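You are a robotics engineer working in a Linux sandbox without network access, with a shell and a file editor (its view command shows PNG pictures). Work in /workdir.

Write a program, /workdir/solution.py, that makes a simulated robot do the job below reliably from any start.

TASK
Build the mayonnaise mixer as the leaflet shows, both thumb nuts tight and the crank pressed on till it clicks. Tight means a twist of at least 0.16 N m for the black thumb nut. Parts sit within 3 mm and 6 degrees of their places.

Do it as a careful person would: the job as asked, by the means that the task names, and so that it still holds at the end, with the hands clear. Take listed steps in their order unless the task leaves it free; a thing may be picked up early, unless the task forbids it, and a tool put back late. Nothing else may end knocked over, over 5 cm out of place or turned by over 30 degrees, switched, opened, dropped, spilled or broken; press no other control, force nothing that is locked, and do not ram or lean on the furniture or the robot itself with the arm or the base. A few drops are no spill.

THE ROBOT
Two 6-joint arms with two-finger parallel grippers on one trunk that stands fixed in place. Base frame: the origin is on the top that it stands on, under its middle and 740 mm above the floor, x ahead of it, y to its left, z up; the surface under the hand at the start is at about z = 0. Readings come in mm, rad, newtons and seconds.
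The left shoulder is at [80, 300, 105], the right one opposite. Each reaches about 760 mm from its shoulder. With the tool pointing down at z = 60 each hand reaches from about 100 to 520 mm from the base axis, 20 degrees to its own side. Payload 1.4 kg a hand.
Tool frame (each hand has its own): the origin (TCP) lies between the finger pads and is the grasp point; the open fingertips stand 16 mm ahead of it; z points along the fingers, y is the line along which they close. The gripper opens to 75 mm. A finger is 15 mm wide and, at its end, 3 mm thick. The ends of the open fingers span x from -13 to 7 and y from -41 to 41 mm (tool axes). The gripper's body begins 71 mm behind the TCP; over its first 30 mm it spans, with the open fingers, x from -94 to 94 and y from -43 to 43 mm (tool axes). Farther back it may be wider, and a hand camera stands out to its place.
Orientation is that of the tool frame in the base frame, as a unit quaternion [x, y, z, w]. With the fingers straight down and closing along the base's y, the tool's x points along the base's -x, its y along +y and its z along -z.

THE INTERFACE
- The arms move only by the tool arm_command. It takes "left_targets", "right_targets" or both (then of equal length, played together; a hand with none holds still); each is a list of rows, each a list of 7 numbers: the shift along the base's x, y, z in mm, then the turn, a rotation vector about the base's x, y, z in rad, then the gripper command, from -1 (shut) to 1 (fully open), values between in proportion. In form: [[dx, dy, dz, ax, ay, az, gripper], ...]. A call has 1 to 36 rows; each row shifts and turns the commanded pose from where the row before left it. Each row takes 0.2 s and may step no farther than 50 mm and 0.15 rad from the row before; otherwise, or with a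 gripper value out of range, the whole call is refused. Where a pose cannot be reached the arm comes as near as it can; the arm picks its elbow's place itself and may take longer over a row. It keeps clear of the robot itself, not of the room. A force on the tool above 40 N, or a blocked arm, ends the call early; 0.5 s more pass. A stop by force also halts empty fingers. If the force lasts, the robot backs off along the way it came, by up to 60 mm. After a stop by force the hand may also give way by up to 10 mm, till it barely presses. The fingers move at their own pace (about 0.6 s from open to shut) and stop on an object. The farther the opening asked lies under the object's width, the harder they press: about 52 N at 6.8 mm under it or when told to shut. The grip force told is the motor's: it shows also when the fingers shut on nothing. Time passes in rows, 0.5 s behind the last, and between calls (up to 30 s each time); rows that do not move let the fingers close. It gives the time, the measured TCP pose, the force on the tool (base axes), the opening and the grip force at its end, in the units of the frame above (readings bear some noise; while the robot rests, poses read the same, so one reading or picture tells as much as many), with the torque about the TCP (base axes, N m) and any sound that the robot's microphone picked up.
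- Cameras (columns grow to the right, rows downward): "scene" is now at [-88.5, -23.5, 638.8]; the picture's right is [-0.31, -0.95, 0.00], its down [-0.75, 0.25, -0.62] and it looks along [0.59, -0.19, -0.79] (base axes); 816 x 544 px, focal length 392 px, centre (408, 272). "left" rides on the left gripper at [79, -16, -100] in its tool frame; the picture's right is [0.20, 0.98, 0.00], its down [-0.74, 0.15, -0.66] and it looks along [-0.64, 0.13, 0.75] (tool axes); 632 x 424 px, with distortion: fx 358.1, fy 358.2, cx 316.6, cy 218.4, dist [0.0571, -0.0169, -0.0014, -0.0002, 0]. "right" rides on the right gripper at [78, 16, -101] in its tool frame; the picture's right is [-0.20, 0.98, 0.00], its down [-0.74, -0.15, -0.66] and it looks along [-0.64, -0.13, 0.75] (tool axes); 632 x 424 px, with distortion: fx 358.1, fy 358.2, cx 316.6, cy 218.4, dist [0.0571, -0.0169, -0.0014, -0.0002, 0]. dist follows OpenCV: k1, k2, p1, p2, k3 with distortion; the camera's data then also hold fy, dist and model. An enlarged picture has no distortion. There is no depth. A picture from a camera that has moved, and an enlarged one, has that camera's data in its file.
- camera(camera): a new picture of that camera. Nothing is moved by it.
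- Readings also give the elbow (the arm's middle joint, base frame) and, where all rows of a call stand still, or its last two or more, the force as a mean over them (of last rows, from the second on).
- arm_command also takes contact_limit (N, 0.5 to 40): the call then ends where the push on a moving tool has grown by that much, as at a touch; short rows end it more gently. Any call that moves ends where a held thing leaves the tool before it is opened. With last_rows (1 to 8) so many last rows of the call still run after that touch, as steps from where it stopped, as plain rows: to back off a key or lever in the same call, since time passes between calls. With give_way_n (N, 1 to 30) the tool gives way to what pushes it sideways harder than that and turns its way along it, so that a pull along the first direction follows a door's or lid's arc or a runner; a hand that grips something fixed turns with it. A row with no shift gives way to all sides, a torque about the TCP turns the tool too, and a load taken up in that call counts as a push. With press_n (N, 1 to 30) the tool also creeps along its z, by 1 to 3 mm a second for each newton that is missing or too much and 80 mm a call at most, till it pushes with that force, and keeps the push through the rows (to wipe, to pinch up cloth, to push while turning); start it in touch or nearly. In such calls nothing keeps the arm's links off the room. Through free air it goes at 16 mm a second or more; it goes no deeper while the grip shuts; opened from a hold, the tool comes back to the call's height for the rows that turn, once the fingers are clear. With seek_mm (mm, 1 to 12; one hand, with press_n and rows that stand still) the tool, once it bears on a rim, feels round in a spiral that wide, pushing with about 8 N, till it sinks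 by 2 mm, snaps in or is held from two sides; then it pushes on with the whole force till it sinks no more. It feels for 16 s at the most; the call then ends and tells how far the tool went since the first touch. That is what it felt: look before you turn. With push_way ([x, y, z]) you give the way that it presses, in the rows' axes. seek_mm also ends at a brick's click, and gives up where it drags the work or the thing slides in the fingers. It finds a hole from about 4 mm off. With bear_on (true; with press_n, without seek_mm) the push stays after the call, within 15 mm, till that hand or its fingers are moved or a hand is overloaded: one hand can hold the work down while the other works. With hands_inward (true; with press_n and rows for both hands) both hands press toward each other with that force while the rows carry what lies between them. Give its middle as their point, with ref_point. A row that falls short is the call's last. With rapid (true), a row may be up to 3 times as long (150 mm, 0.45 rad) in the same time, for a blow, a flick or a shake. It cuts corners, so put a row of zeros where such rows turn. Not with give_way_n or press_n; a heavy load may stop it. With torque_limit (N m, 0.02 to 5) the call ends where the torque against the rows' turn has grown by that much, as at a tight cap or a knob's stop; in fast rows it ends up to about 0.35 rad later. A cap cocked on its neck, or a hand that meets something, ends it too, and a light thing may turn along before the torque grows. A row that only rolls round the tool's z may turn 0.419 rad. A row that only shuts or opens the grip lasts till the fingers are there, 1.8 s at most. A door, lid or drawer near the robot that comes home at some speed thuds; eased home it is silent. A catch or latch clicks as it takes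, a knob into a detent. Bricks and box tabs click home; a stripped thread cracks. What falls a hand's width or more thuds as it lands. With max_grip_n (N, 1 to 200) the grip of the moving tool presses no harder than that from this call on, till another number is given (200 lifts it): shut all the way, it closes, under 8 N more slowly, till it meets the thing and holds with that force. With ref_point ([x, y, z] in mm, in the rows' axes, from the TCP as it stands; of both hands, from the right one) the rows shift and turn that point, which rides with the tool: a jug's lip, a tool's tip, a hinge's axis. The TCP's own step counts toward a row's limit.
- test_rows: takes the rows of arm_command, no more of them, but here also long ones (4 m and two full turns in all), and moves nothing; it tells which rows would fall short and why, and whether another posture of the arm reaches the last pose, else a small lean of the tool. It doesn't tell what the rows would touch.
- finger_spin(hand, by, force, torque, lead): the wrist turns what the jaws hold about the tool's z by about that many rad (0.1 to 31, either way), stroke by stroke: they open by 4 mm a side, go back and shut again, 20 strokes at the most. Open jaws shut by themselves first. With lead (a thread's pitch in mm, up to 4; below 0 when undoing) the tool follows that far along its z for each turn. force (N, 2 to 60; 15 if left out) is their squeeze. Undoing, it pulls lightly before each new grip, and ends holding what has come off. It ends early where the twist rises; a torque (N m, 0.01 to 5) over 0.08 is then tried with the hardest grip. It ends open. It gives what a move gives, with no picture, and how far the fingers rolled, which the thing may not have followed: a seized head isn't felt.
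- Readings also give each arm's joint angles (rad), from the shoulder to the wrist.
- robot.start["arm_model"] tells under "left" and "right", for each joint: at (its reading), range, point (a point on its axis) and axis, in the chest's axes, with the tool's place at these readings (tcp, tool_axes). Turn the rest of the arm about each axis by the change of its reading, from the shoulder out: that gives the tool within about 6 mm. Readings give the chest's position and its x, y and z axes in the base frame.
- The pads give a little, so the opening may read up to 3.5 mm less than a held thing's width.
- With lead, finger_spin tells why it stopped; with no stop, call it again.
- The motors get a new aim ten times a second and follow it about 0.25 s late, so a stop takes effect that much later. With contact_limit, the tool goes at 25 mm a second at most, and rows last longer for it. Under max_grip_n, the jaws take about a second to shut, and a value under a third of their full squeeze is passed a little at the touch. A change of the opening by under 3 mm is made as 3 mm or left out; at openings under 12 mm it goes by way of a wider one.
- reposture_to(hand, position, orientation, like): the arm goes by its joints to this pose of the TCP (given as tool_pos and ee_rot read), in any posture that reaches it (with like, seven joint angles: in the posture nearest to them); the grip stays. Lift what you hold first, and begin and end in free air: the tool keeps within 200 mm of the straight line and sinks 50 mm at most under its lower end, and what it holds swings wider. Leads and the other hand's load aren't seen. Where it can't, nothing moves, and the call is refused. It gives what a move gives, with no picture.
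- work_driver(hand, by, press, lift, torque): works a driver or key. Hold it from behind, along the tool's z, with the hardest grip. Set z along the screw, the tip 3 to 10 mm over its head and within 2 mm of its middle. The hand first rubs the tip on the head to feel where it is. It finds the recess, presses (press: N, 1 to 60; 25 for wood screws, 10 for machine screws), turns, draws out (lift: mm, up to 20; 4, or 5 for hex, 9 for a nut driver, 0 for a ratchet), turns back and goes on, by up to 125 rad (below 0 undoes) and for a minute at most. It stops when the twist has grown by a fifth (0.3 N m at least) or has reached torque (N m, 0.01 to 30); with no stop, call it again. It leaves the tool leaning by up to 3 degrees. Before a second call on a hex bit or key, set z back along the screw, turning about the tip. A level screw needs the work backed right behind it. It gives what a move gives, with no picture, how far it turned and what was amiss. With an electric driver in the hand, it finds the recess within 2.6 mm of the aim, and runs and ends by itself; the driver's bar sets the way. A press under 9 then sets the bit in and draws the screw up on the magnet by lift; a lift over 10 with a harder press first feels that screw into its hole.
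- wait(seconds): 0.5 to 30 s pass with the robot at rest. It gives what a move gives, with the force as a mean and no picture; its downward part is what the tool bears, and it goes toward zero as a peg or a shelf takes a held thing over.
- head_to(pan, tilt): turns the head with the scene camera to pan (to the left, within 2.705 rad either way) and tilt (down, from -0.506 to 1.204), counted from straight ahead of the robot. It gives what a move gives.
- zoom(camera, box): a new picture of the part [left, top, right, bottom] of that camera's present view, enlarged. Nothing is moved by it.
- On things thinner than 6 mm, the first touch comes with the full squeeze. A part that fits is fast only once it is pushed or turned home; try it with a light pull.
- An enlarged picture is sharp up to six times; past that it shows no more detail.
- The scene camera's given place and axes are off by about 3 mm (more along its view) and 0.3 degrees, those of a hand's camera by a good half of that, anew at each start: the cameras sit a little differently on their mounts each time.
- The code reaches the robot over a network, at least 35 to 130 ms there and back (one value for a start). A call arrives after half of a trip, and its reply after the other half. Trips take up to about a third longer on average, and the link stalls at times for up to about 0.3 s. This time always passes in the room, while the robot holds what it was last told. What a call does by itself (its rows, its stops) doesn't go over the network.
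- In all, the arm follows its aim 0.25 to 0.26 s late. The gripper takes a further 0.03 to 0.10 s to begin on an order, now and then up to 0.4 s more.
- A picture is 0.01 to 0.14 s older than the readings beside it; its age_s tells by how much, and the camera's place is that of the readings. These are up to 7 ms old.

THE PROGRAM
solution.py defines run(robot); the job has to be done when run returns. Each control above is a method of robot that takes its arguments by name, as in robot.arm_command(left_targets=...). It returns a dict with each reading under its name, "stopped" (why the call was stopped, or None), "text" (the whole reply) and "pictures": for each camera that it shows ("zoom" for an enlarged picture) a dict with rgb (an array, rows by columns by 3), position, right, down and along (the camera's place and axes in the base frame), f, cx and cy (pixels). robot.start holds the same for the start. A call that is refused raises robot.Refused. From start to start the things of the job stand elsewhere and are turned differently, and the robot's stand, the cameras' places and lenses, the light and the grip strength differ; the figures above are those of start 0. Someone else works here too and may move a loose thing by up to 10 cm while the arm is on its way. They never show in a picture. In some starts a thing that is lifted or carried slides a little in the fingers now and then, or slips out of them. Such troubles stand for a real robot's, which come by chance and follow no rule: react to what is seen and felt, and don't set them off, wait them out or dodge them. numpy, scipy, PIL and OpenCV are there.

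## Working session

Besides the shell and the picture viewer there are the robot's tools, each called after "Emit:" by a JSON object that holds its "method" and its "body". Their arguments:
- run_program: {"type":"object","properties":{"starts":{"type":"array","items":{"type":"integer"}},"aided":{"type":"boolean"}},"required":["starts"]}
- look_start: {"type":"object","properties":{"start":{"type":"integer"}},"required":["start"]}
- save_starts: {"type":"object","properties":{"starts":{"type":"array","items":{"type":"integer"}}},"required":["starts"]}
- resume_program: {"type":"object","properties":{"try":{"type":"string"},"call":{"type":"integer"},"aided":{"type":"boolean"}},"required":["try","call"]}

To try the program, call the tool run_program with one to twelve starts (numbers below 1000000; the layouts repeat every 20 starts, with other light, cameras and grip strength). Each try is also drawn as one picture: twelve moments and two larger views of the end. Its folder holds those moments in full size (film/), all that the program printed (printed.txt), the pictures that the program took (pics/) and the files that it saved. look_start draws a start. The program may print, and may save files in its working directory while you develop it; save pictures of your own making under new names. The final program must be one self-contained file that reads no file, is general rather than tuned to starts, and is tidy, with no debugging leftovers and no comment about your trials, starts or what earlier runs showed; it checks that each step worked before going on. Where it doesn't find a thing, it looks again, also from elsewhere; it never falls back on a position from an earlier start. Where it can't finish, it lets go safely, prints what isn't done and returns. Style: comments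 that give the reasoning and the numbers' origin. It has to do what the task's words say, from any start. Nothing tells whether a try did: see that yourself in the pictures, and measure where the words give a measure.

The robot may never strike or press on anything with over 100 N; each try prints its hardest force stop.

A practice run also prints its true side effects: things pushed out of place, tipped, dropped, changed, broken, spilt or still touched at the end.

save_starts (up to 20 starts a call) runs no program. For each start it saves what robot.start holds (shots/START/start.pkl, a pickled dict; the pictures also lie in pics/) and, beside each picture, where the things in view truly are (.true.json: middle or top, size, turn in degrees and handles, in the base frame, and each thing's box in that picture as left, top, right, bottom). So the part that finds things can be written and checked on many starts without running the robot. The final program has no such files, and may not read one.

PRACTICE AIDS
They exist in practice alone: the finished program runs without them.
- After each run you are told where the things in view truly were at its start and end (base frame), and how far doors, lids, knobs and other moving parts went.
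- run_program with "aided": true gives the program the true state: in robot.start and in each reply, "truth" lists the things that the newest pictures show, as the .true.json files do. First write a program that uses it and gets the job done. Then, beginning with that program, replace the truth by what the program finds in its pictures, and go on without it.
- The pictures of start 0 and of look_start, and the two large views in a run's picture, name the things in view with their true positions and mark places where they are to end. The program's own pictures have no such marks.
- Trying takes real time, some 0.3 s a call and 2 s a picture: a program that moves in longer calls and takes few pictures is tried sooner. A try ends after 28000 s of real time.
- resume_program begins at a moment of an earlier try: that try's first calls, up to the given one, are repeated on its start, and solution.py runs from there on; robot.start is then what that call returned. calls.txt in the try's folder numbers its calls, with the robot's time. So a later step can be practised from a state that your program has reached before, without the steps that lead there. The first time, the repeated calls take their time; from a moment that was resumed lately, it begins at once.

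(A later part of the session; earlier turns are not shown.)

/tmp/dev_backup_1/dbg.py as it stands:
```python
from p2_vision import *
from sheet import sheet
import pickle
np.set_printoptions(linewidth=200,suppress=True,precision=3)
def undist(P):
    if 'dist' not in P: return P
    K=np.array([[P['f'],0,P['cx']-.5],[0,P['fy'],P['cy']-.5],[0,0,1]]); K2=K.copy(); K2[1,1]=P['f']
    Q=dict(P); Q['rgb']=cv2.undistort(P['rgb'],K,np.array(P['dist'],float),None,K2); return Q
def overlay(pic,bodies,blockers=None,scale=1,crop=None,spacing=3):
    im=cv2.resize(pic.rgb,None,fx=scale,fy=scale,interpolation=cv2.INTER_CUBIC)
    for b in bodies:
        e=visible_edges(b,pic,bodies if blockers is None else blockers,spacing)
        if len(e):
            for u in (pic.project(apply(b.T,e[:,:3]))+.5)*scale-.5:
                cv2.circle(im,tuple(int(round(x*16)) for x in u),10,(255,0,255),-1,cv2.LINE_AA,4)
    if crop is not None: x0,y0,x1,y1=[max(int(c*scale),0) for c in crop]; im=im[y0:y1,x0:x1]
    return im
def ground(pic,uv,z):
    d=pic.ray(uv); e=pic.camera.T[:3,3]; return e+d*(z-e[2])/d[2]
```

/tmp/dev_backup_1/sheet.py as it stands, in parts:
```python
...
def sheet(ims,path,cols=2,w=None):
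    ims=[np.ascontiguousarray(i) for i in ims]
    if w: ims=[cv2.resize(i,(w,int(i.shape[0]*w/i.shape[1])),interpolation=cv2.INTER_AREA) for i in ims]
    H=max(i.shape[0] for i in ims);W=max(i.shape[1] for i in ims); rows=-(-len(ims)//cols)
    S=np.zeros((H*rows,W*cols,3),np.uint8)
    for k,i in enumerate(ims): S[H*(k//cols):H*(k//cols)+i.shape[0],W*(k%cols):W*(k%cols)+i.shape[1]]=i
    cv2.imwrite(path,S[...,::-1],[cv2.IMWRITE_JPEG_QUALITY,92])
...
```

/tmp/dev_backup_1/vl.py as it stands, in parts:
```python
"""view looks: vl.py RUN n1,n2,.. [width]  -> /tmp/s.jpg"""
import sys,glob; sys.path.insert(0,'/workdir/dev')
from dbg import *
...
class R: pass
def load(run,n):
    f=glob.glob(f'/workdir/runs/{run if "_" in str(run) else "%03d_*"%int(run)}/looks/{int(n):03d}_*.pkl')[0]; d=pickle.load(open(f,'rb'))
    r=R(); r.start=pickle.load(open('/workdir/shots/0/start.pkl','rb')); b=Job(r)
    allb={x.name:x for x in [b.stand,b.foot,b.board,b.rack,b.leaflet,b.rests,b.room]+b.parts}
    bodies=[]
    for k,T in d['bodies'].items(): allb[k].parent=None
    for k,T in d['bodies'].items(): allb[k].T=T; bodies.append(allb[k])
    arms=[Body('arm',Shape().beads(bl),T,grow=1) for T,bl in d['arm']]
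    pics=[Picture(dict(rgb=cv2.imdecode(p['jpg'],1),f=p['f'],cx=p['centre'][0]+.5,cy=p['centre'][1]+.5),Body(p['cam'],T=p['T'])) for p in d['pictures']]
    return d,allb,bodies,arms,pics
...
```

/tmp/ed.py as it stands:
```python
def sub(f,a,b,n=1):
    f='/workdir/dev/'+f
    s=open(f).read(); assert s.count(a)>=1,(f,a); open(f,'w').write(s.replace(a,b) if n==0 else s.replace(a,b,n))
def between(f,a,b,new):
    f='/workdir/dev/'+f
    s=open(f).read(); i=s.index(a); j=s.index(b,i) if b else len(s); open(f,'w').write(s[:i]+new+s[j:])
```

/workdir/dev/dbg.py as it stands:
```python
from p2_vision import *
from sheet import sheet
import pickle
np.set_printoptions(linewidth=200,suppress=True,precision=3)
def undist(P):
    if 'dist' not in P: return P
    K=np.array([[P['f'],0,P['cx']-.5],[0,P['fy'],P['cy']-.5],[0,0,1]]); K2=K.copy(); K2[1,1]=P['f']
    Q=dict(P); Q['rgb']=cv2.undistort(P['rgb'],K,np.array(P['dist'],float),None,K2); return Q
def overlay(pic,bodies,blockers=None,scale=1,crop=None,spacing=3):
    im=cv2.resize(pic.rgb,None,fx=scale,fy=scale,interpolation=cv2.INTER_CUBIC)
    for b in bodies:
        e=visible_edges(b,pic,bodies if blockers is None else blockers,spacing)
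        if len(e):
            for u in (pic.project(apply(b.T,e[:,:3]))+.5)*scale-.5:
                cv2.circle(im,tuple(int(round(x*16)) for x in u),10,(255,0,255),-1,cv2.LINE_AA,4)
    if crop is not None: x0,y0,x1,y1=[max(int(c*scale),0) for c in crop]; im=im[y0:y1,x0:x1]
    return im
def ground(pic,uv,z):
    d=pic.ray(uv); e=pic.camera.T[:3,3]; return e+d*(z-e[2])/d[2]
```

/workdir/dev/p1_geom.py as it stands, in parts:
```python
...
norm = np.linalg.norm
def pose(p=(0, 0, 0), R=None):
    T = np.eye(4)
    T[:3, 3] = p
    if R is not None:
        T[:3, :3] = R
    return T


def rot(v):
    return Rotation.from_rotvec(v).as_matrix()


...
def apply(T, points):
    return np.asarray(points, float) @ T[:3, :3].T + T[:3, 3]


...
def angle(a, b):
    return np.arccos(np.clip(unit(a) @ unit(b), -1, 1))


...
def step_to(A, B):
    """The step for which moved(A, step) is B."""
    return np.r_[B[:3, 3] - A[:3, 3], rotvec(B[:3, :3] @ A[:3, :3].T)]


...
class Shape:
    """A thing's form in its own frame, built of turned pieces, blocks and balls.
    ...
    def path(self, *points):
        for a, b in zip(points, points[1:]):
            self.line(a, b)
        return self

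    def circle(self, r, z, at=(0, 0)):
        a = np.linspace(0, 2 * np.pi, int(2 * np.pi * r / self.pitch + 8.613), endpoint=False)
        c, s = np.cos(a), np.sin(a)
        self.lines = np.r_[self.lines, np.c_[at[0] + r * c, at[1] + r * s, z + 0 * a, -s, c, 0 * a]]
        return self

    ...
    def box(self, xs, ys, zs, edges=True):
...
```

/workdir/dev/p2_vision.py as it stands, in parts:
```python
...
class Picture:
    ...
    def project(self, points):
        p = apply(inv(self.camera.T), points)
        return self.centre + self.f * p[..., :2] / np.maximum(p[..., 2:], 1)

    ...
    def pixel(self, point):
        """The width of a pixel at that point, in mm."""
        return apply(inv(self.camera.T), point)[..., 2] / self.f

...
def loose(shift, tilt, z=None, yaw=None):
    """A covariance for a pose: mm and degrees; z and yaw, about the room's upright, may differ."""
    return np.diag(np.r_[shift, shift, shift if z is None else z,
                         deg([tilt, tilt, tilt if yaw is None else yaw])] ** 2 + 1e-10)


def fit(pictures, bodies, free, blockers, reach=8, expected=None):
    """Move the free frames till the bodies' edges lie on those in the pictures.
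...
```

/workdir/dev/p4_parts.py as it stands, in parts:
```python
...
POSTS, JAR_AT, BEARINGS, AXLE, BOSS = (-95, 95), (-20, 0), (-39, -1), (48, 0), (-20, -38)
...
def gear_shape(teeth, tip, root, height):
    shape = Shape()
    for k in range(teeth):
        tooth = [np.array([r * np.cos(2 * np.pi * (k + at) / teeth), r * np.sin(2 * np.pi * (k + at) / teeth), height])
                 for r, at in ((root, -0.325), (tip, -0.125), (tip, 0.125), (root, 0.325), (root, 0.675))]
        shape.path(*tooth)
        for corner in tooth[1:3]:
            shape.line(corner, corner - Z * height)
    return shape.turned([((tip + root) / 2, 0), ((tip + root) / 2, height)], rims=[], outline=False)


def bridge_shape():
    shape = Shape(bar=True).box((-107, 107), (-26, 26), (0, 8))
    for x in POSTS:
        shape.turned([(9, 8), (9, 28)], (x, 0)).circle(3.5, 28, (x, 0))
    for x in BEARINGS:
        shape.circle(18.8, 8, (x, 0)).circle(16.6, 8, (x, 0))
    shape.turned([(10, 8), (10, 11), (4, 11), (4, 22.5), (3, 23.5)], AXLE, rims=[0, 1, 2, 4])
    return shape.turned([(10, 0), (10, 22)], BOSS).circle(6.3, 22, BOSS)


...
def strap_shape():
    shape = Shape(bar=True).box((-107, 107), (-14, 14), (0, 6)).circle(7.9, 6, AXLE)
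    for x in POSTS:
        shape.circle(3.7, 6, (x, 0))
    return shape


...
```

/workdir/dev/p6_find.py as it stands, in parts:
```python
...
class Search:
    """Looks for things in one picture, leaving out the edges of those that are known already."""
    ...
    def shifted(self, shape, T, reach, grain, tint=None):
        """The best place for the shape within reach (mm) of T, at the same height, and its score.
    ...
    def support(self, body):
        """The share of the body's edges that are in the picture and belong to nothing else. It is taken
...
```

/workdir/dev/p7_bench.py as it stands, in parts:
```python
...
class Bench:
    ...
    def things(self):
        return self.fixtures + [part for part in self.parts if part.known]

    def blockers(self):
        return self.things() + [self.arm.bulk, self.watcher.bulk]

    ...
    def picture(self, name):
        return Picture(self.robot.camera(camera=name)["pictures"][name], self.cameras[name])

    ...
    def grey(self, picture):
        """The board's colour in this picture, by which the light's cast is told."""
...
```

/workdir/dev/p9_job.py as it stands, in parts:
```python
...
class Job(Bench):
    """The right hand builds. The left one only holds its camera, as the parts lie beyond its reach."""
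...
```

```bash
cd /workdir; cat /tmp/mock.py; for r in 031_start144 029_start104 026_start1; do f=runs/$r/log.txt; [ -f $f ] || f=runs/$r/printed.txt; grep -A14 "held thing left the tool" $f | grep -v -E "trim|bring" | cut -c1-170 | head -16; echo; done
```

```text
"""kinematic mock: mock.py 'range(20)' seed [v]"""
import sys,io,contextlib,traceback; sys.path.insert(0,'/tmp')
from tplan import *
import p9_job, p5_arm, p7_bench
from p9_job import *
p9_job.checkpoint=lambda *a:None; p5_arm.trace=lambda *a:None
np.set_printoptions(linewidth=200,suppress=True,precision=2)
class Fake:
    class Refused(Exception): pass
    def __init__(s,start): s.start=start; s.r={k:v for k,v in start.items() if k!='pictures'}; s.t=0; s.n=0; s.worst={}; s.width=0
    def arm_command(s,right_targets,**o):
        job=s.job; arm=job.arm; s.n+=1; qs=[]
        for row in right_targets:
            assert norm(row[:3])<=50 and norm(row[3:6])<=.15 and -1<=row[6]<=1,row
            s.cmd=moved(s.cmd,np.array(row[:6])); q=inverse(s.cmd,SHOULDERS['right']); assert np.isfinite(q).all(); qs.append(q)
        s.t+=.2*len(right_targets)+.6
        op=(row[6]+1)*37.5
        if op<1: op=s.width-.7
        if o.get('push'): pass
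        skip=[job.current] if job.current else []
        g=np.array(gaps(job,arm,np.array(qs)+arm.offset,max(op,arm.opening),skip))[:2].min(1)
        where=[f.name for f in traceback.extract_stack() if f.filename.endswith('p9_job.py')][2:4]
        if g.min()<-.5 and 'lower' not in where: key=(job.current.name if job.current else '',*where); s.worst[key]=np.minimum(s.worst.get(key,99),g).round(1)
        r=dict(s.r); r['right_joint angles']=np.insert(q,2,0); r['right_opening']=op; r['stopped']=None; r['time_s']=s.t; r['right_ft_force']=[0,0,0]
        down=job.current and job.current.height<.1 and op<30
        r['right_torque']=[0,0,.4 if down else 0]
        if 'torque_limit' in o and down: r['stopped']='torque'
        return r
    def reposture_to(s,**k): return s.arm_command([[0,0,0,0,0,0,2*s.job.arm.asked/75-1]])
class MJob(Job):
    current=None
    def seen(s,b,unseen=0): return 1
    def look(s,subjects=(),point=None,guess=None):
        s.robot.pics+=1+2*(point is not None); rng=s.rng
        s.arm.offset=s.off0+deg(rng.normal(0,[.1,.1,.1,.4,.3,.3])); s.arm.place_tool()
        for p in subjects:
            if p is s.arm.held and not getattr(p,'shook',0): p.T=moved(p.T,np.r_[rng.normal(0,.7,3),deg(rng.normal(0,1,3))]); p.shook=1
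            if guess and p in guess: p.T=guess[p]
    def take(s,part,grasp,width): s.robot.width=width; part.shook=0; s.moves+=1; super().take(part,grasp,width)
    def set_down(s,part,stop):
        super().set_down(part,stop); part.T=moved(part.T,np.r_[s.rng.normal(0,2,2),0,0,0,deg(s.rng.normal(0,3))])
    def press_home(s,c): c.fast=True; s.arm.follow(s.arm.line(up(-c.height)@s.arm.tool.T))
    def see_let_go(s,p): p.T=s.over_seat(p,6*(p.kind is KINDS['nut']))[0]@turn(-X*0); p.T=p.place@up(p.height)@turn(Z*rotvec(inv(p.place)@p.T)[2]); s.robot.pics+=3
    def take_stock(s,w): s.travel(PARK)
    def build_in(s,p):
        s.current=p; s.moves=0; t=time.time()
        try: super().build_in(p)
        except Upset as e: s.log.append(f'!{p.name}: {e} ({[f.name for f in traceback.extract_tb(e.__traceback__)][2:5]})'); raise
        if s.moves>1: s.log.append(f'{p.name} x{s.moves}')
        if time.time()-t>20: s.log.append(f'[{p.name} {time.time()-t:.0f}s]')
def go(s,seed,v=False,off=None):
    w=world(s); r=Fake(w.robot.start); job=MJob(r); r.job=job; r.pics=0; job.rng=rng=np.random.default_rng(seed*100+s); job.log=[]
    for a,b in ((job.board,w.board),(job.stand,w.stand),(job.leaflet,w.leaflet)): a.T=b.T
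    job.fixtures=[job.stand,job.foot,job.board,job.rack,job.leaflet,job.rests,job.room]
    for a,b in zip(job.parts,w.parts):
        a.T,a.known=b.T,b.known
    for p in job.parts:
        if not p.known: p.T=pose((500,-560,12)); p.known=True
    job.off0=job.arm.offset=deg(rng.uniform(-1,1,6)*[.7,.7,.7,5,5,5]) if off is None else deg(np.array(off))
    job.arm.lags[:]=0; job.arm.place_tool(); r.cmd=links(job.arm.read,SHOULDERS['right'])[3]
    job.watcher.read=WATCH; job.watcher.opening=3; job.watcher.place_tool()
    t=time.time()
    with contextlib.redirect_stdout(sys.stdout if v else io.StringIO()):
        try: job.travel(PARK); job.build(); job.withdraw()
        except Upset as e: job.log.append(str(e))
        except Exception: job.log.append(traceback.format_exc())
    print(s,np.degrees(job.off0[3:]).round(1),'OK' if all(p.done for p in job.parts) else 'FAILED',f'sim {r.t:.0f} calls {r.n} pics {r.pics} cpu {time.time()-t:.0f}','; '.join(job.log),{k:list(map(float,g)) for k,g in r.worst.items()},flush=True)
if __name__=='__main__':
    for s in eval(sys.argv[1]): go(s,int(sys.argv[2]),'v' in sys.argv[3:],eval(sys.argv[3]) if sys.argv[3:] and sys.argv[3]!='v' else None)
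   SHORT [ 0.061 -0.421  0.405  0.107  0.037  0.065] ["right joints allow a turn about the tool's z of: [2.793, -1.396]", 'stopped in row 10 (right hand): the held thing 
bridge: the right arm was stopped: stopped in row 10 (right hand): the held thing left the tool; the commanded pose is now the measured one
== bridge  call 81  t 146  real 321
      aim_here [0. 0. 0. 0. 0. 0.] None
      tries [0.76, 0.77]
   bridge 0.95 [ 429. -235.   36.] 1 False
   grasp [-19. -40.  27.] [ 0.23  0.1  -0.97] q [ 0.25  0.29  1.79  0.82  1.53 -0.2 ]
    look 13 sure 0.88 hand [ 2.2 -1.4 -0.4] offset [-0.2  0.2 -0.7  0.   1.2  3.1] {'bridge': 0.93, 'stand': 0.98}
      part [-0.9  0.8  0.4] [0.5 0.1 0. ] at [ 428.  -233.9   36.1]
    look 14 sure 0.87 hand [-0.5  0.2  0.8] offset [-0.5  0.7 -1.5  1.1  0.5  3. ] {'bridge': 0.93, 'stand': 0.96}

funnel: the right arm was stopped: stopped in row 14 (right hand): the held thing left the tool; the commanded pose is now the measured one
== funnel  call 870  t 1488  real 2236
      aim_here [0.001 0.    0.    0.    0.    0.   ] None
   funnel 0.94 [ 672. -582.   16.] 72 True
funnel: the funnel can't be taken as it lies
== funnel  call 888  t 1532  real 2296
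      aim_here [ 0.002  0.002  0.     0.    -0.004 -0.002] None
funnel: the funnel can't be taken as it lies
== funnel  call 905  t 1559  real 2338
      aim_here [ 0.     0.     0.     0.001 -0.004  0.   ] None
funnel: the funnel can't be taken as it lies
== funnel  call 922  t 1586  real 2383
      aim_here [0.    0.002 0.    0.002 0.    0.   ] None
funnel: the funnel can't be taken as it lies
== funnel  call 939  t 1613  real 2424

left beater: the right arm was stopped: stopped in row 7 (right hand): the held thing left the tool; the commanded pose is now the measured one
== left beater  call 123  t 198  real 209
   left beater 1.04 [411. -97.  76.] 1 True
   right small gear 0.56 [ 206. -456.    8.] 0 True
   grasp [ -2.   6. 130.] [ 0.58 -0.21 -0.79] q [0.68 0.23 1.55 0.97 2.13 0.92]
    look 19 sure 1.05 hand [ 2.4  0.4 -3.2] offset [-0.3  0.3 -0.3  1.4 -0.3 -3.7] {'left beater': 1.14, 'stand': 0.69}
      part [ 0.4 -0.3 -0.1] [-0.3 -0.2 -0. ] at [411.5 -97.1  75.4]
    look 20 sure 1.07 hand [-1.   1.4  1.3] offset [-0.   0.1 -0.3  1.3 -0.2 -3.6] {'left beater': 1.13, 'stand': -1.0}
```

```bash
cd /workdir; cp -r dev /tmp/dev_backup_2; cp solution.py /tmp/sol_v2.py; for s in 312 314 315 317 319 323; do echo $s $(ls runs/033_start$s/looks | grep -E "stock|search" | sed 's/.pkl//' | sed 's/_search/s/; s/_stock/STOCK/' | head -40); done
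cat > /tmp/truthend.py <<'E'
import pickle,sys
for s in sys.argv[2:]:
    t=pickle.load(open(f'/workdir/runs/{sys.argv[1]}_start{s}/truth.pkl','rb')); last={}
    for k in sorted(t):
        for x in t[k]:
            if x.get('tilt',0)>8 or 'strap' in x['name'] or 'bridge' in x['name']: last[x['name']]=x
    print(s,[(n,x['centre'],x['yaw'],x.get('tilt')) for n,x in last.items()])
E
python /tmp/truthend.py 033 312 313 314 315 316 317 318 319 320 321 322 323
```

```text
312 006STOCK 016STOCK 018s 020s 022s 024s 026s 028s 030s 032s 034s 036s 038s 040s 042s 044s 045STOCK 048s 050s 052s 054s 056s 058s 060s 062s 064s 066s 068s 070s 072s 074s 075STOCK 077s 079s 081s 083s 085s 087s 089s 091s
314 006STOCK 018STOCK 020s 022s 024s 026s 028s 030s 032s 034s 036s 038s 040s 042s 044s 045STOCK 047s 049s 051s 053s 055s 057s 059s 061s 063s 065s 067s 069s 071s 072STOCK 074s 076s 078s 080s 082s 084s 086s 088s 090s 092s
315 053STOCK 055s 067STOCK 069s 071STOCK 073s 075STOCK 077s 082STOCK 084s 087STOCK 089s 091STOCK 093s 104STOCK 106s 128STOCK 138STOCK
317 055STOCK 057s 069STOCK 071s 087STOCK 114STOCK 124STOCK 126s 128s 130s 132s 134s 136s 138s 140s 142s 144s 146s 148s 149STOCK 151s 153s 155s 157s 159s 161s 163s 165s 167s 169s 171s 173s 174STOCK 176s 178s 180s 182s 184s 186s 188s
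319 010STOCK 056STOCK 058s 059STOCK 060STOCK 076STOCK 086STOCK 088s 090s 092s 094s 096s 098s 100s 102s 104s 106s 108s 110s 111STOCK 113s 115s 117s 119s 121s 123s 125s 127s 129s 131s 133s 135s 136STOCK 138s 140s 142s 144s 146s 148s 150s
323 056STOCK 058s 060s 062s 064s 066s 068s 070s 072s 074s 076s 078s 080s 082s 084s 085STOCK 087s 089s 091s 093s 095s 097s 099s 101s 103s 105s 107s 109s 111s 113s 114STOCK 116s 118s 120s 122s 124s 126s 128s 130s 132s
312 [('mixer bridge', [513.0, -200.0, 36.0], -106.0, 130), ('gear strap', [425.0, -245.0, 23.0], -90.0, 0), ('black thumb nut', [216.0, -404.0, 13.0], 99.0, 59), ('mixer crank', [423.0, -391.0, 23.0], -161.0, 89)]
313 [('mixer bridge', [294.0, -255.0, 154.0], -90.0, 0), ('gear strap', [391.0, -255.0, 15.0], -92.0, 0), ('mixer crank', [442.0, -8.0, 33.0], -131.0, 22), ('oil funnel', [467.0, -465.0, 47.0], 30.0, 71), ('drip pin', [384.0, -476.0, 35.0], -44.0, 86)]
314 [('mixer bridge', [431.0, -166.0, 30.0], -51.0, 167), ('gear strap', [423.0, -243.0, 23.0], -93.0, 0), ('black thumb nut', [258.0, -604.0, 12.0], -120.0, 56), ('mixer crank', [444.0, -408.0, 23.0], -113.0, 89), ('mixer jar', [301.0, -236.0, 90.0], 15.0, 9)]
315 [('mixer bridge', [295.0, -255.0, 154.0], -90.0, 0), ('small gear', [211.0, -422.0, 32.0], 71.0, 25), ('gear strap', [306.0, -254.0, 171.0], -90.0, 180), ('black thumb nut', [401.0, -296.0, 20.0], 33.0, 180), ('mixer crank', [446.0, -13.0, 34.0], -150.0, 16), ('oil funnel', [473.0, -333.0, 46.0], 80.0, 71), ('drip pin', [484.0, -387.0, 33.0], -137.0, 86)]
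316 [('mixer bridge', [452.0, -256.0, 38.0], -102.0, 12), ('gear strap', [426.0, -245.0, 23.0], -90.0, 0), ('black thumb nut', [256.0, -606.0, 11.0], 80.0, 24), ('mixer crank', [503.0, -406.0, 23.0], 52.0, 89)]
317 [('mixer bridge', [294.0, -255.0, 154.0], -90.0, 0), ('gear strap', [305.0, -256.0, 171.0], -90.0, 0), ('mixer crank', [302.0, -534.0, 33.0], -59.0, 16), ('black thumb nut', [394.0, -477.0, 41.0], -115.0, 90), ('oil funnel', [467.0, -536.0, 36.0], -117.0, 90)]
318 [('mixer bridge', [472.0, -272.0, 33.0], -93.0, 12), ('gear strap', [426.0, -245.0, 23.0], -90.0, 0), ('mixer crank', [459.0, -453.0, 23.0], 75.0, 89)]
319 [('mixer bridge', [294.0, -255.0, 154.0], -90.0, 0), ('gear strap', [383.0, -230.0, 15.0], -91.0, 180), ('mixer crank', [444.0, -15.0, 33.0], -151.0, 15), ('oil funnel', [384.0, -296.0, 34.0], -80.0, 85)]
320 [('mixer bridge', [439.0, -245.0, 26.0], -104.0, 180), ('wire beater', [368.0, 41.0, 29.0], -43.0, 88), ('gear strap', [438.0, -244.0, 23.0], -81.0, 0), ('black thumb nut', [277.0, -605.0, 13.0], 117.0, 59), ('mixer crank', [517.0, -407.0, 23.0], 12.0, 89), ('mixer jar', [310.0, -236.0, 89.0], -43.0, 10)]
321 [('mixer bridge', [294.0, -255.0, 154.0], -90.0, 0), ('small gear', [209.0, -450.0, 30.0], 109.0, 23), ('gear strap', [412.0, -253.0, 23.0], -93.0, 0), ('mixer crank', [442.0, -13.0, 33.0], -150.0, 14), ('mixer jar', [451.0, -297.0, 261.0], 64.0, 16), ('drip pin', [307.0, -233.0, 36.0], 74.0, 86)]
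322 [('mixer bridge', [526.0, -233.0, 26.0], -89.0, 180), ('small gear', [325.0, -603.0, 15.0], 173.0, 33), ('gear strap', [425.0, -245.0, 23.0], -90.0, 0), ('mixer crank', [488.0, -416.0, 23.0], 53.0, 89)]
323 [('mixer bridge', [294.0, -255.0, 154.0], -90.0, 0), ('gear strap', [305.0, -256.0, 171.0], -90.0, 0), ('mixer crank', [445.0, -16.0, 33.0], -176.0, 16), ('oil funnel', [385.0, -332.0, 35.0], 56.0, 58)]
```

```bash
mkdir -p /tmp/h; cat > /tmp/h/t1.py <<'E'
import sys; sys.path.insert(0,'/workdir/dev')
from vl import *
import time
CASES={'312':(16,'bridge',[513,-200,36]),'314':(18,'bridge',[431,-166,30]),'316':(16,'bridge',[452,-256,38]),'318':(16,'bridge',[472,-272,33]),'320':(16,'bridge',[439,-245,26]),'322':(16,'bridge',[526,-233,26]),
'315':(67,'left thumb nut',[397,-317,25]),'315b':(82,'right thumb nut',[401,-296,20]),'317':(124,'funnel',[467,-536,36]),'319':(86,'funnel',[384,-296,34]),'323':(187,'funnel',[385,-332,35]),'323s':(56,'strap',[305,-256,171]),'319s':(56,'strap',[383,-230,15]),'321':(111,'drip pin',[307,-233,36])}
def bench(case,n=None):
    d,allb,bodies,arms,pics=load('033_start'+case[:3],n or CASES[case][0])
    r=R(); r.start=pickle.load(open('/workdir/shots/0/start.pkl','rb')); b=Job(r)
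    for x in (b.board,b.stand,b.leaflet): x.T=d['bodies'][x.name]
    b.fixtures=[b.stand,b.foot,b.board,b.rack,b.leaflet,b.rests,b.room]; b.blockers=lambda:b.things()+arms
    for p in b.parts:
        if p.name in d['bodies']: p.T=d['bodies'][p.name]; p.known=True
    part=next(p for p in b.parts if p.name==CASES[case][1]); part.known=False
    return b,part,pics[0],arms
def apart(kind,A,B):
    turned=angle(A[:3,2],B[:3,2]) if kind.spins else norm(step_to(A,B)[3:])
    return np.hypot(norm(apply(A,kind.shape.middle)-apply(B,kind.shape.middle)),30*turned)
def best_of(kind,found,n,gap=12):
    out=[]
    for _,T in sorted(found,key=lambda i:-i[0]):
        if all(apart(kind,T,o)>gap for o in out):
            out.append(T)
            if len(out)==n: break
    return out
def tumbled(s,kind,centres,reach,rng):
    shape=kind.shape; grain=np.clip(shape.radius/38,1,3)
    def tried(R,middle,reach,grain): return s.shifted(shape,pose(middle-R@shape.middle,R),reach,grain,kind.tint)
    found=[tried(R,c,reach,2*grain) for c in centres for R in Rotation.random(400 if kind.spins else 2000,rng).as_matrix()]
    for spread,coarse,n in ((0.15,1.4,30),(0.06,1,15)):
        found=[tried(rot(rng.normal(0,spread,3))@T[:3,:3],apply(T,shape.middle),10,coarse*grain) for T in best_of(kind,found,n) for _ in range(25)]
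    return found
if __name__=='__main__':
  ims=[]
  for case in sys.argv[1:]:
    b,part,pic,arms=bench(case); s=Search(pic,b.blockers(),b.stand.T[:3,3],b.grey(pic)); t=time.time(); rng=np.random.default_rng(0)
    true=np.array(CASES[case][2],float)
    found=tumbled(s,part.kind,[np.r_[true[:2]+[40,-30],max(true[2]-10,30)]],100,rng); t1=time.time()-t
    res=[]
    for T in best_of(part.kind,found,8):
        part.T=T
        for reach in (8*np.clip(part.shape.radius/38,1,3),6):
            fit([pic],[part],{part:loose(4,8)},s.known,reach)
        res.append((s.support(part),part.T))
    res.sort(key=lambda i:-i[0])
    print(case,part.name,true,'%.0fs %.0fs'%(t1,time.time()-t),[(round(float(a),2),apply(T,part.shape.middle).round().tolist(),round(np.degrees(angle(T[:3,2],Z)))) for a,T in res[:4]],flush=True)
    part.T=res[0][1]; u,v=pic.project(true).astype(int); h=int((150 if part.shape.radius>100 else 80)/pic.pixel(true))
    im=overlay(pic,[part],s.known,spacing=4); im=np.pad(im,((h,h),(h,h),(0,0)))[v+h-int(h*.7):v+h+int(h*.7),u:u+2*h]
    ims.append(cv2.putText(cv2.resize(im,(460,322)),case,(5,20),0,.6,(255,255,0),2))
  sheet(ims,'/tmp/h/s_%s.jpg'%sys.argv[1],4,None)
E
cd /workdir; export OMP_NUM_THREADS=1; (python /tmp/h/t1.py 312 314 316 318 320 322 > /tmp/h/a.txt 2>&1 &  python /tmp/h/t1.py 315 315b 317 319 323 323s 319s 321 > /tmp/h/b.txt 2>&1; wait); cat /tmp/h/a.txt /tmp/h/b.txt
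```

```text
312 bridge [ 513. -200.   36.] 5s 5s [(1.11, [511.0, -200.0, 35.0], 132), (1.04, [511.0, -200.0, 34.0], 136), (0.45, [510.0, -257.0, 33.0], 137), (0.33, [521.0, -221.0, 33.0], 137)]
314 bridge [ 431. -166.   30.] 5s 5s [(0.42, [455.0, -311.0, 30.0], 133), (0.4, [461.0, -276.0, 25.0], 133), (0.37, [459.0, -287.0, 26.0], 133), (0.37, [430.0, -268.0, 23.0], 141)]
316 bridge [ 452. -256.   38.] 5s 5s [(0.44, [454.0, -255.0, 27.0], 167), (0.41, [463.0, -258.0, 29.0], 134), (0.4, [461.0, -261.0, 31.0], 134), (0.29, [461.0, -261.0, 27.0], 134)]
318 bridge [ 472. -272.   33.] 5s 6s [(1.07, [471.0, -273.0, 33.0], 12), (0.7, [468.0, -270.0, 30.0], 166), (0.41, [472.0, -267.0, 26.0], 164), (0.41, [480.0, -265.0, 29.0], 134)]
320 bridge [ 439. -245.   26.] 5s 5s [(1.13, [438.0, -251.0, 26.0], 180), (0.83, [435.0, -250.0, 33.0], 94), (0.59, [450.0, -254.0, 20.0], 136), (0.38, [435.0, -252.0, 33.0], 91)]
322 bridge [ 526. -233.   26.] 5s 5s [(0.4, [507.0, -232.0, 28.0], 47), (0.27, [509.0, -227.0, 27.0], 49), (0.25, [511.0, -266.0, 27.0], 44), (0.25, [508.0, -266.0, 27.0], 47)]
315 left thumb nut [ 397. -317.   25.] 2s 2s [(0.63, [480.0, -470.0, 32.0], 13), (0.63, [486.0, -474.0, 29.0], 24), (0.62, [488.0, -472.0, 31.0], 128), (0.55, [489.0, -474.0, 30.0], 49)]
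315b right thumb nut [ 401. -296.   20.] 2s 3s [(0.64, [478.0, -469.0, 30.0], 8), (0.61, [484.0, -472.0, 31.0], 22), (0.6, [490.0, -476.0, 32.0], 48), (0.59, [481.0, -471.0, 30.0], 39)]
317 funnel [ 467. -536.   36.] 2s 3s [(1.17, [468.0, -544.0, 32.0], 90), (1.15, [466.0, -543.0, 34.0], 90), (0.66, [437.0, -519.0, 31.0], 39), (0.63, [455.0, -540.0, 32.0], 75)]
319 funnel [ 384. -296.   34.] 2s 2s [(0.64, [573.0, -341.0, 29.0], 101), (0.55, [595.0, -348.0, 28.0], 102), (0.39, [563.0, -313.0, 30.0], 53), (0.34, [591.0, -337.0, 31.0], 138)]
323 funnel [ 385. -332.   35.] 2s 3s [(0.49, [273.0, -354.0, 33.0], 115), (0.46, [562.0, -337.0, 34.0], 70), (0.24, [596.0, -377.0, 29.0], 138), (0.07, [596.0, -358.0, 30.0], 139)]
323s strap [ 305. -256.  171.] 3s 3s [(0.95, [314.0, -255.0, 166.0], 178), (0.37, [318.0, -257.0, 159.0], 137), (0.3, [499.0, -333.0, 160.0], 100), (0.2, [460.0, -312.0, 155.0], 97)]
319s strap [ 383. -230.   15.] 3s 3s [(0.14, [562.0, -228.0, 32.0], 137), (0.09, [600.0, -327.0, 31.0], 99), (0.08, [548.0, -200.0, 30.0], 44), (0.07, [546.0, -204.0, 32.0], 44)]
321 drip pin [ 307. -233.   36.] 2s 3s [(0.42, [277.0, -234.0, 39.0], 110), (0.23, [272.0, -233.0, 35.0], 115), (0.17, [294.0, -342.0, 29.0], 29), (0.0, [289.0, -222.0, 30.0], 128)]
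```

```bash
cd /tmp/h; python -c "
import cv2,numpy as np
a=cv2.imread('s_312.jpg'); b=cv2.imread('s_315.jpg'); w=max(a.shape[1],b.shape[1])
cv2.imwrite('/tmp/s.jpg',np.vstack([np.pad(x,((0,0),(0,w-x.shape[1]),(0,0))) for x in (a,b)]))"
```

```text
(no output)
```

View /tmp/s.jpg

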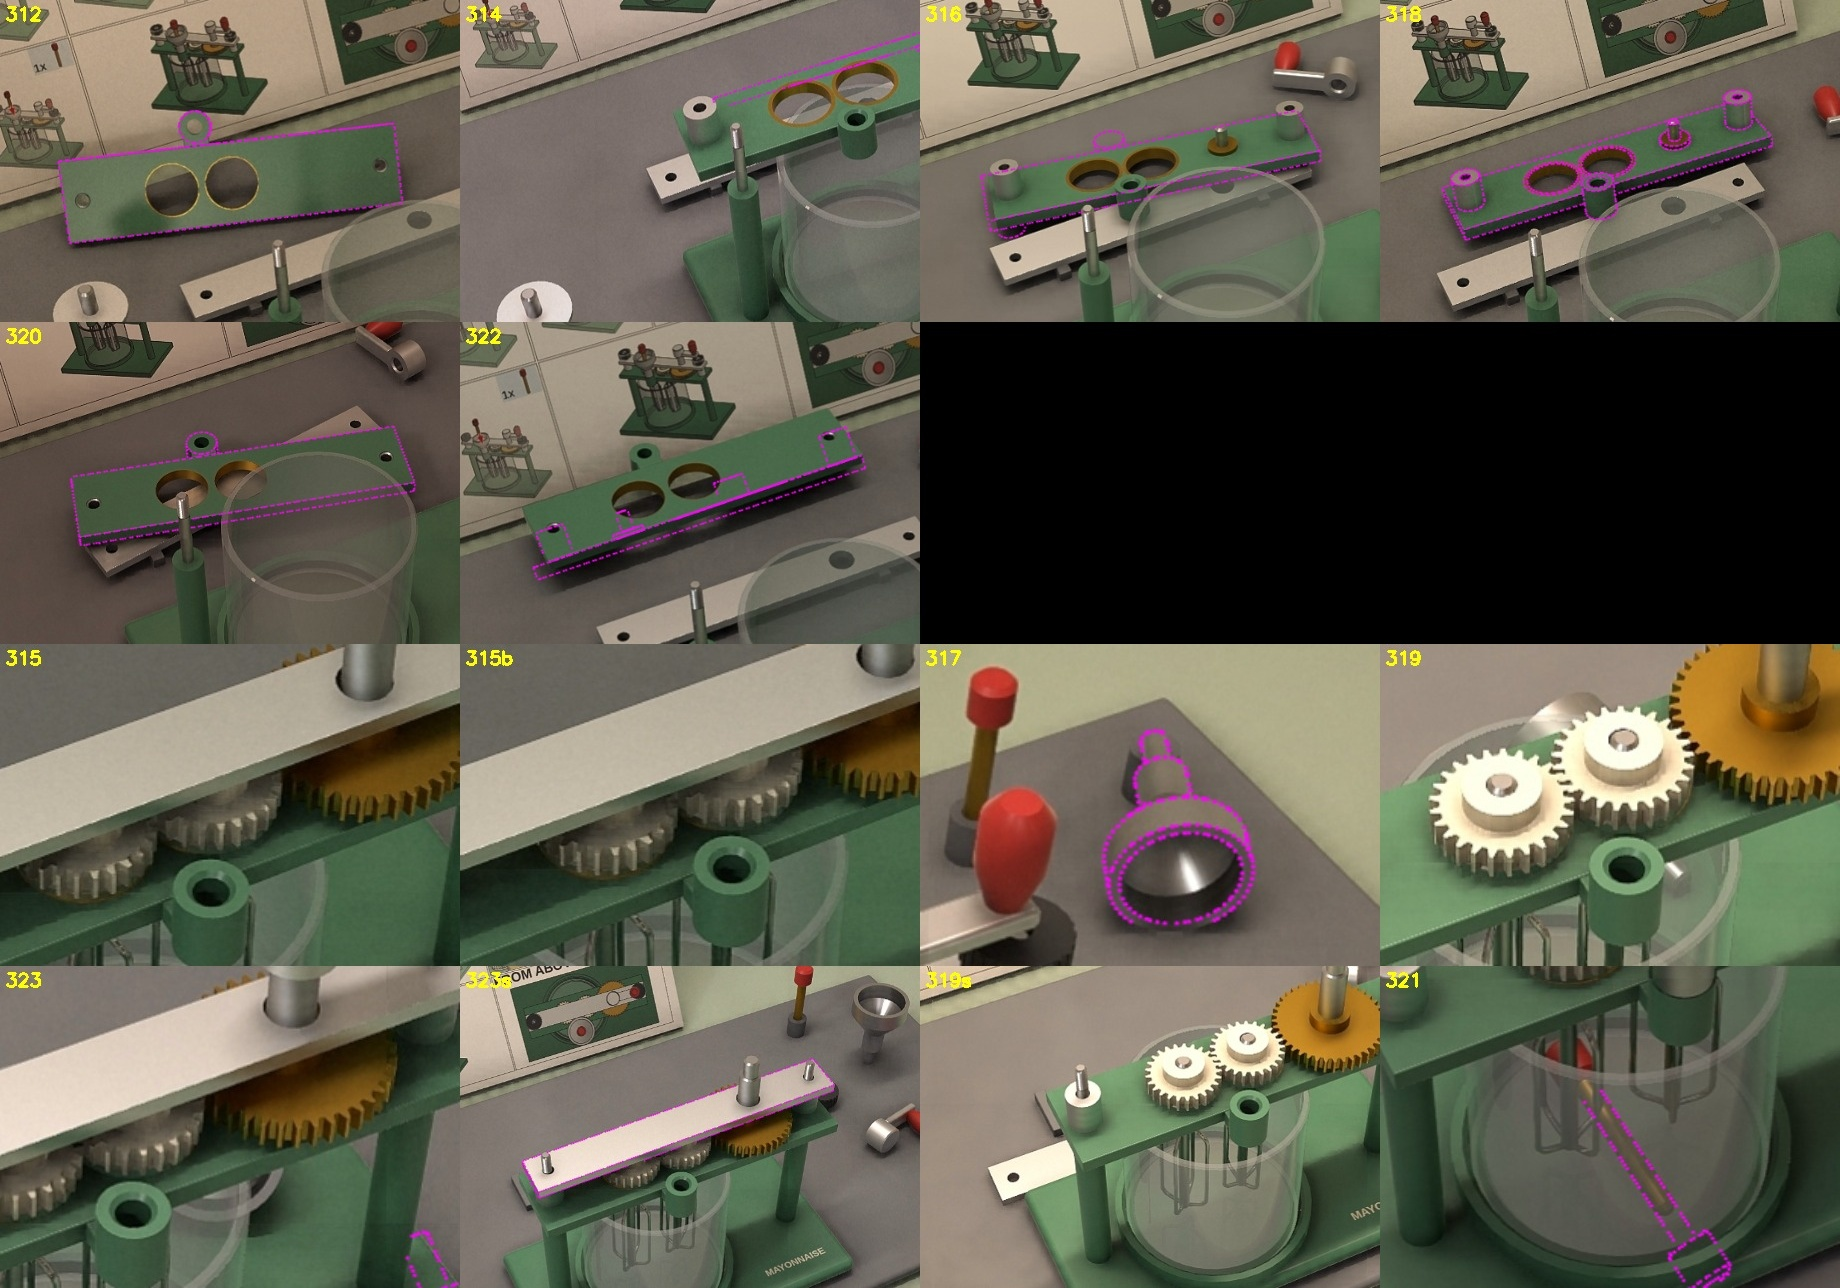

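```bash
cd /tmp; cat > /tmp/e1.py <<'E'
from ed import *
# underside of the bridge and the gears
sub('p4_parts.py','''        shape.turned([(9, 8), (9, 28)], (x, 0)).circle(3.5, 28, (x, 0))
    for x in BEARINGS:
        shape.circle(18.8, 8, (x, 0)).circle(16.6, 8, (x, 0))''','''        shape.turned([(9, 8), (9, 28)], (x, 0)).circle(3.5, 28, (x, 0)).circle(3.5, 0, (x, 0))
    for x in BEARINGS:
        shape.circle(18.8, 8, (x, 0)).circle(16.6, 8, (x, 0)).circle(16.6, 0, (x, 0))''')
sub('p4_parts.py','''BOSS).circle(6.3, 22, BOSS)''','''BOSS).circle(6.3, 22, BOSS).circle(4.8, 0, BOSS)''')
sub('p4_parts.py','''    shape = Shape(bar=True).box((-107, 107), (-14, 14), (0, 6)).circle(7.9, 6, AXLE)
    for x in POSTS:
        shape.circle(3.7, 6, (x, 0))
''','''    shape = Shape(bar=True).box((-107, 107), (-14, 14), (0, 6))
    for z in (0, 6):
        shape.circle(7.9, z, AXLE).circle(3.7, z, (POSTS[0], 0)).circle(3.7, z, (POSTS[1], 0))
''')
sub('p4_parts.py','''        shape.path(*tooth)
''','''        shape.path(*tooth).path(*(tooth - Z * height))
''')
E
grep -n "def gear_shape" -A10 /workdir/dev/p4_parts.py | head -12; cat > /tmp/h/t2.py <<'E'
import sys; sys.path.insert(0,'/tmp/h')
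from t1 import *
def area(s,shape,T):
    return cv2.contourArea(cv2.convexHull(s.picture.project(apply(T,shape.skin)).astype(np.float32)))*s.picture.pixel(apply(T,shape.middle))**2
def tumbled(s,kind,centres,reach,rng,power,n0,mult):
    shape=kind.shape; grain=np.clip(shape.radius/38,1,3)
    def tried(R,middle,reach,grain):
        score,T=s.shifted(shape,pose(middle-R@shape.middle,R),reach,grain,kind.tint)
        return score*area(s,shape,T)**power,T
    found=[tried(R,c,reach,mult*grain) for c in centres for R in Rotation.random(n0//8 if kind.spins else n0,rng).as_matrix()]
    for spread,coarse,n in ((0.15,1.4,40),(0.06,1,20)):
        found=[tried(rot(rng.normal(0,spread,3))@T[:3,:3],apply(T,shape.middle),10,coarse*grain) for T in best_of(kind,found,n) for _ in range(25)]
    return found
for cfg in eval(sys.argv[1]):
  out=[]; t=time.time()
  for case in ['312','314','316','318','320','322','317','323s']:
    b,part,pic,arms=bench(case); s=Search(pic,b.blockers(),b.stand.T[:3,3],b.grey(pic)); hits=[]
    true=np.array(CASES[case][2] if case!='314' else [340,-250,150],float)
    for seed in range(2):
      rng=np.random.default_rng(seed)
      found=tumbled(s,part.kind,[np.r_[true[:2]+[40,-30],max(true[2]-10,30)]],100,rng,*cfg)
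      res=[]
      for T in best_of(part.kind,found,10):
        part.T=T
        for reach in (8*np.clip(part.shape.radius/38,1,3),6):
            fit([pic],[part],{part:loose(4,8)},s.known,reach)
        res.append((s.support(part),part.T))
      hits.append(round(float(max(r[0] for r in res)),2))
    out.append(hits)
  print(cfg,'%.0fs'%(time.time()-t),out,flush=True)
E
cd /tmp; python - <<'E'
s=open('/tmp/e1.py').read()
i=s.index("sub('p4_parts.py','''        shape.path(*tooth)")
exec(s[:i])
E
cd /workdir; export OMP_NUM_THREADS=1; (python /tmp/h/t2.py '[(0,2000,2),(0.25,2000,2),(0.5,2000,2)]' > /tmp/h/a.txt 2>&1 &  python /tmp/h/t2.py '[(0.5,2000,3),(0.35,5000,2)]' > /tmp/h/b.txt 2>&1; wait); cat /tmp/h/a.txt /tmp/h/b.txt
```

```text
55:def gear_shape(teeth, tip, root, height):
56-    shape = Shape()
57-    for k in range(teeth):
58-        tooth = [np.array([r * np.cos(2 * np.pi * (k + at) / teeth), r * np.sin(2 * np.pi * (k + at) / teeth), height])
59-                 for r, at in ((root, -0.325), (tip, -0.125), (tip, 0.125), (root, 0.325), (root, 0.675))]
60-        shape.path(*tooth)
61-        for corner in tooth[1:3]:
62-            shape.line(corner, corner - Z * height)
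63-    return shape.turned([((tip + root) / 2, 0), ((tip + root) / 2, height)], rims=[], outline=False)
64-
65-
(0, 2000, 2) 91s [[1.11, 1.11], [0.47, 0.71], [0.54, 0.45], [0.37, 0.46], [0.55, 1.13], [0.34, 0.27], [1.18, 1.17], [0.68, 0.67]]
(0.25, 2000, 2) 80s [[1.13, 1.12], [0.63, 1.09], [0.49, 1.07], [1.08, 1.08], [1.14, 1.13], [1.06, 1.1], [1.16, 1.17], [0.99, 0.36]]
(0.5, 2000, 2) 84s [[1.13, 1.13], [1.1, 1.1], [1.08, 1.08], [1.08, 1.08], [1.13, 1.13], [1.09, 1.07], [1.16, 1.17], [0.92, 0.98]]
(0.5, 2000, 3) 94s [[1.13, 1.13], [1.1, 1.1], [1.08, 1.08], [1.08, 1.08], [1.13, 1.13], [1.09, 1.07], [1.17, 1.16], [1.0, 0.94]]
(0.35, 5000, 2) 131s [[1.13, 1.13], [0.71, 1.1], [0.55, 1.08], [1.09, 1.08], [1.13, 1.13], [1.08, 1.07], [1.16, 1.16], [0.66, 0.98]]
```

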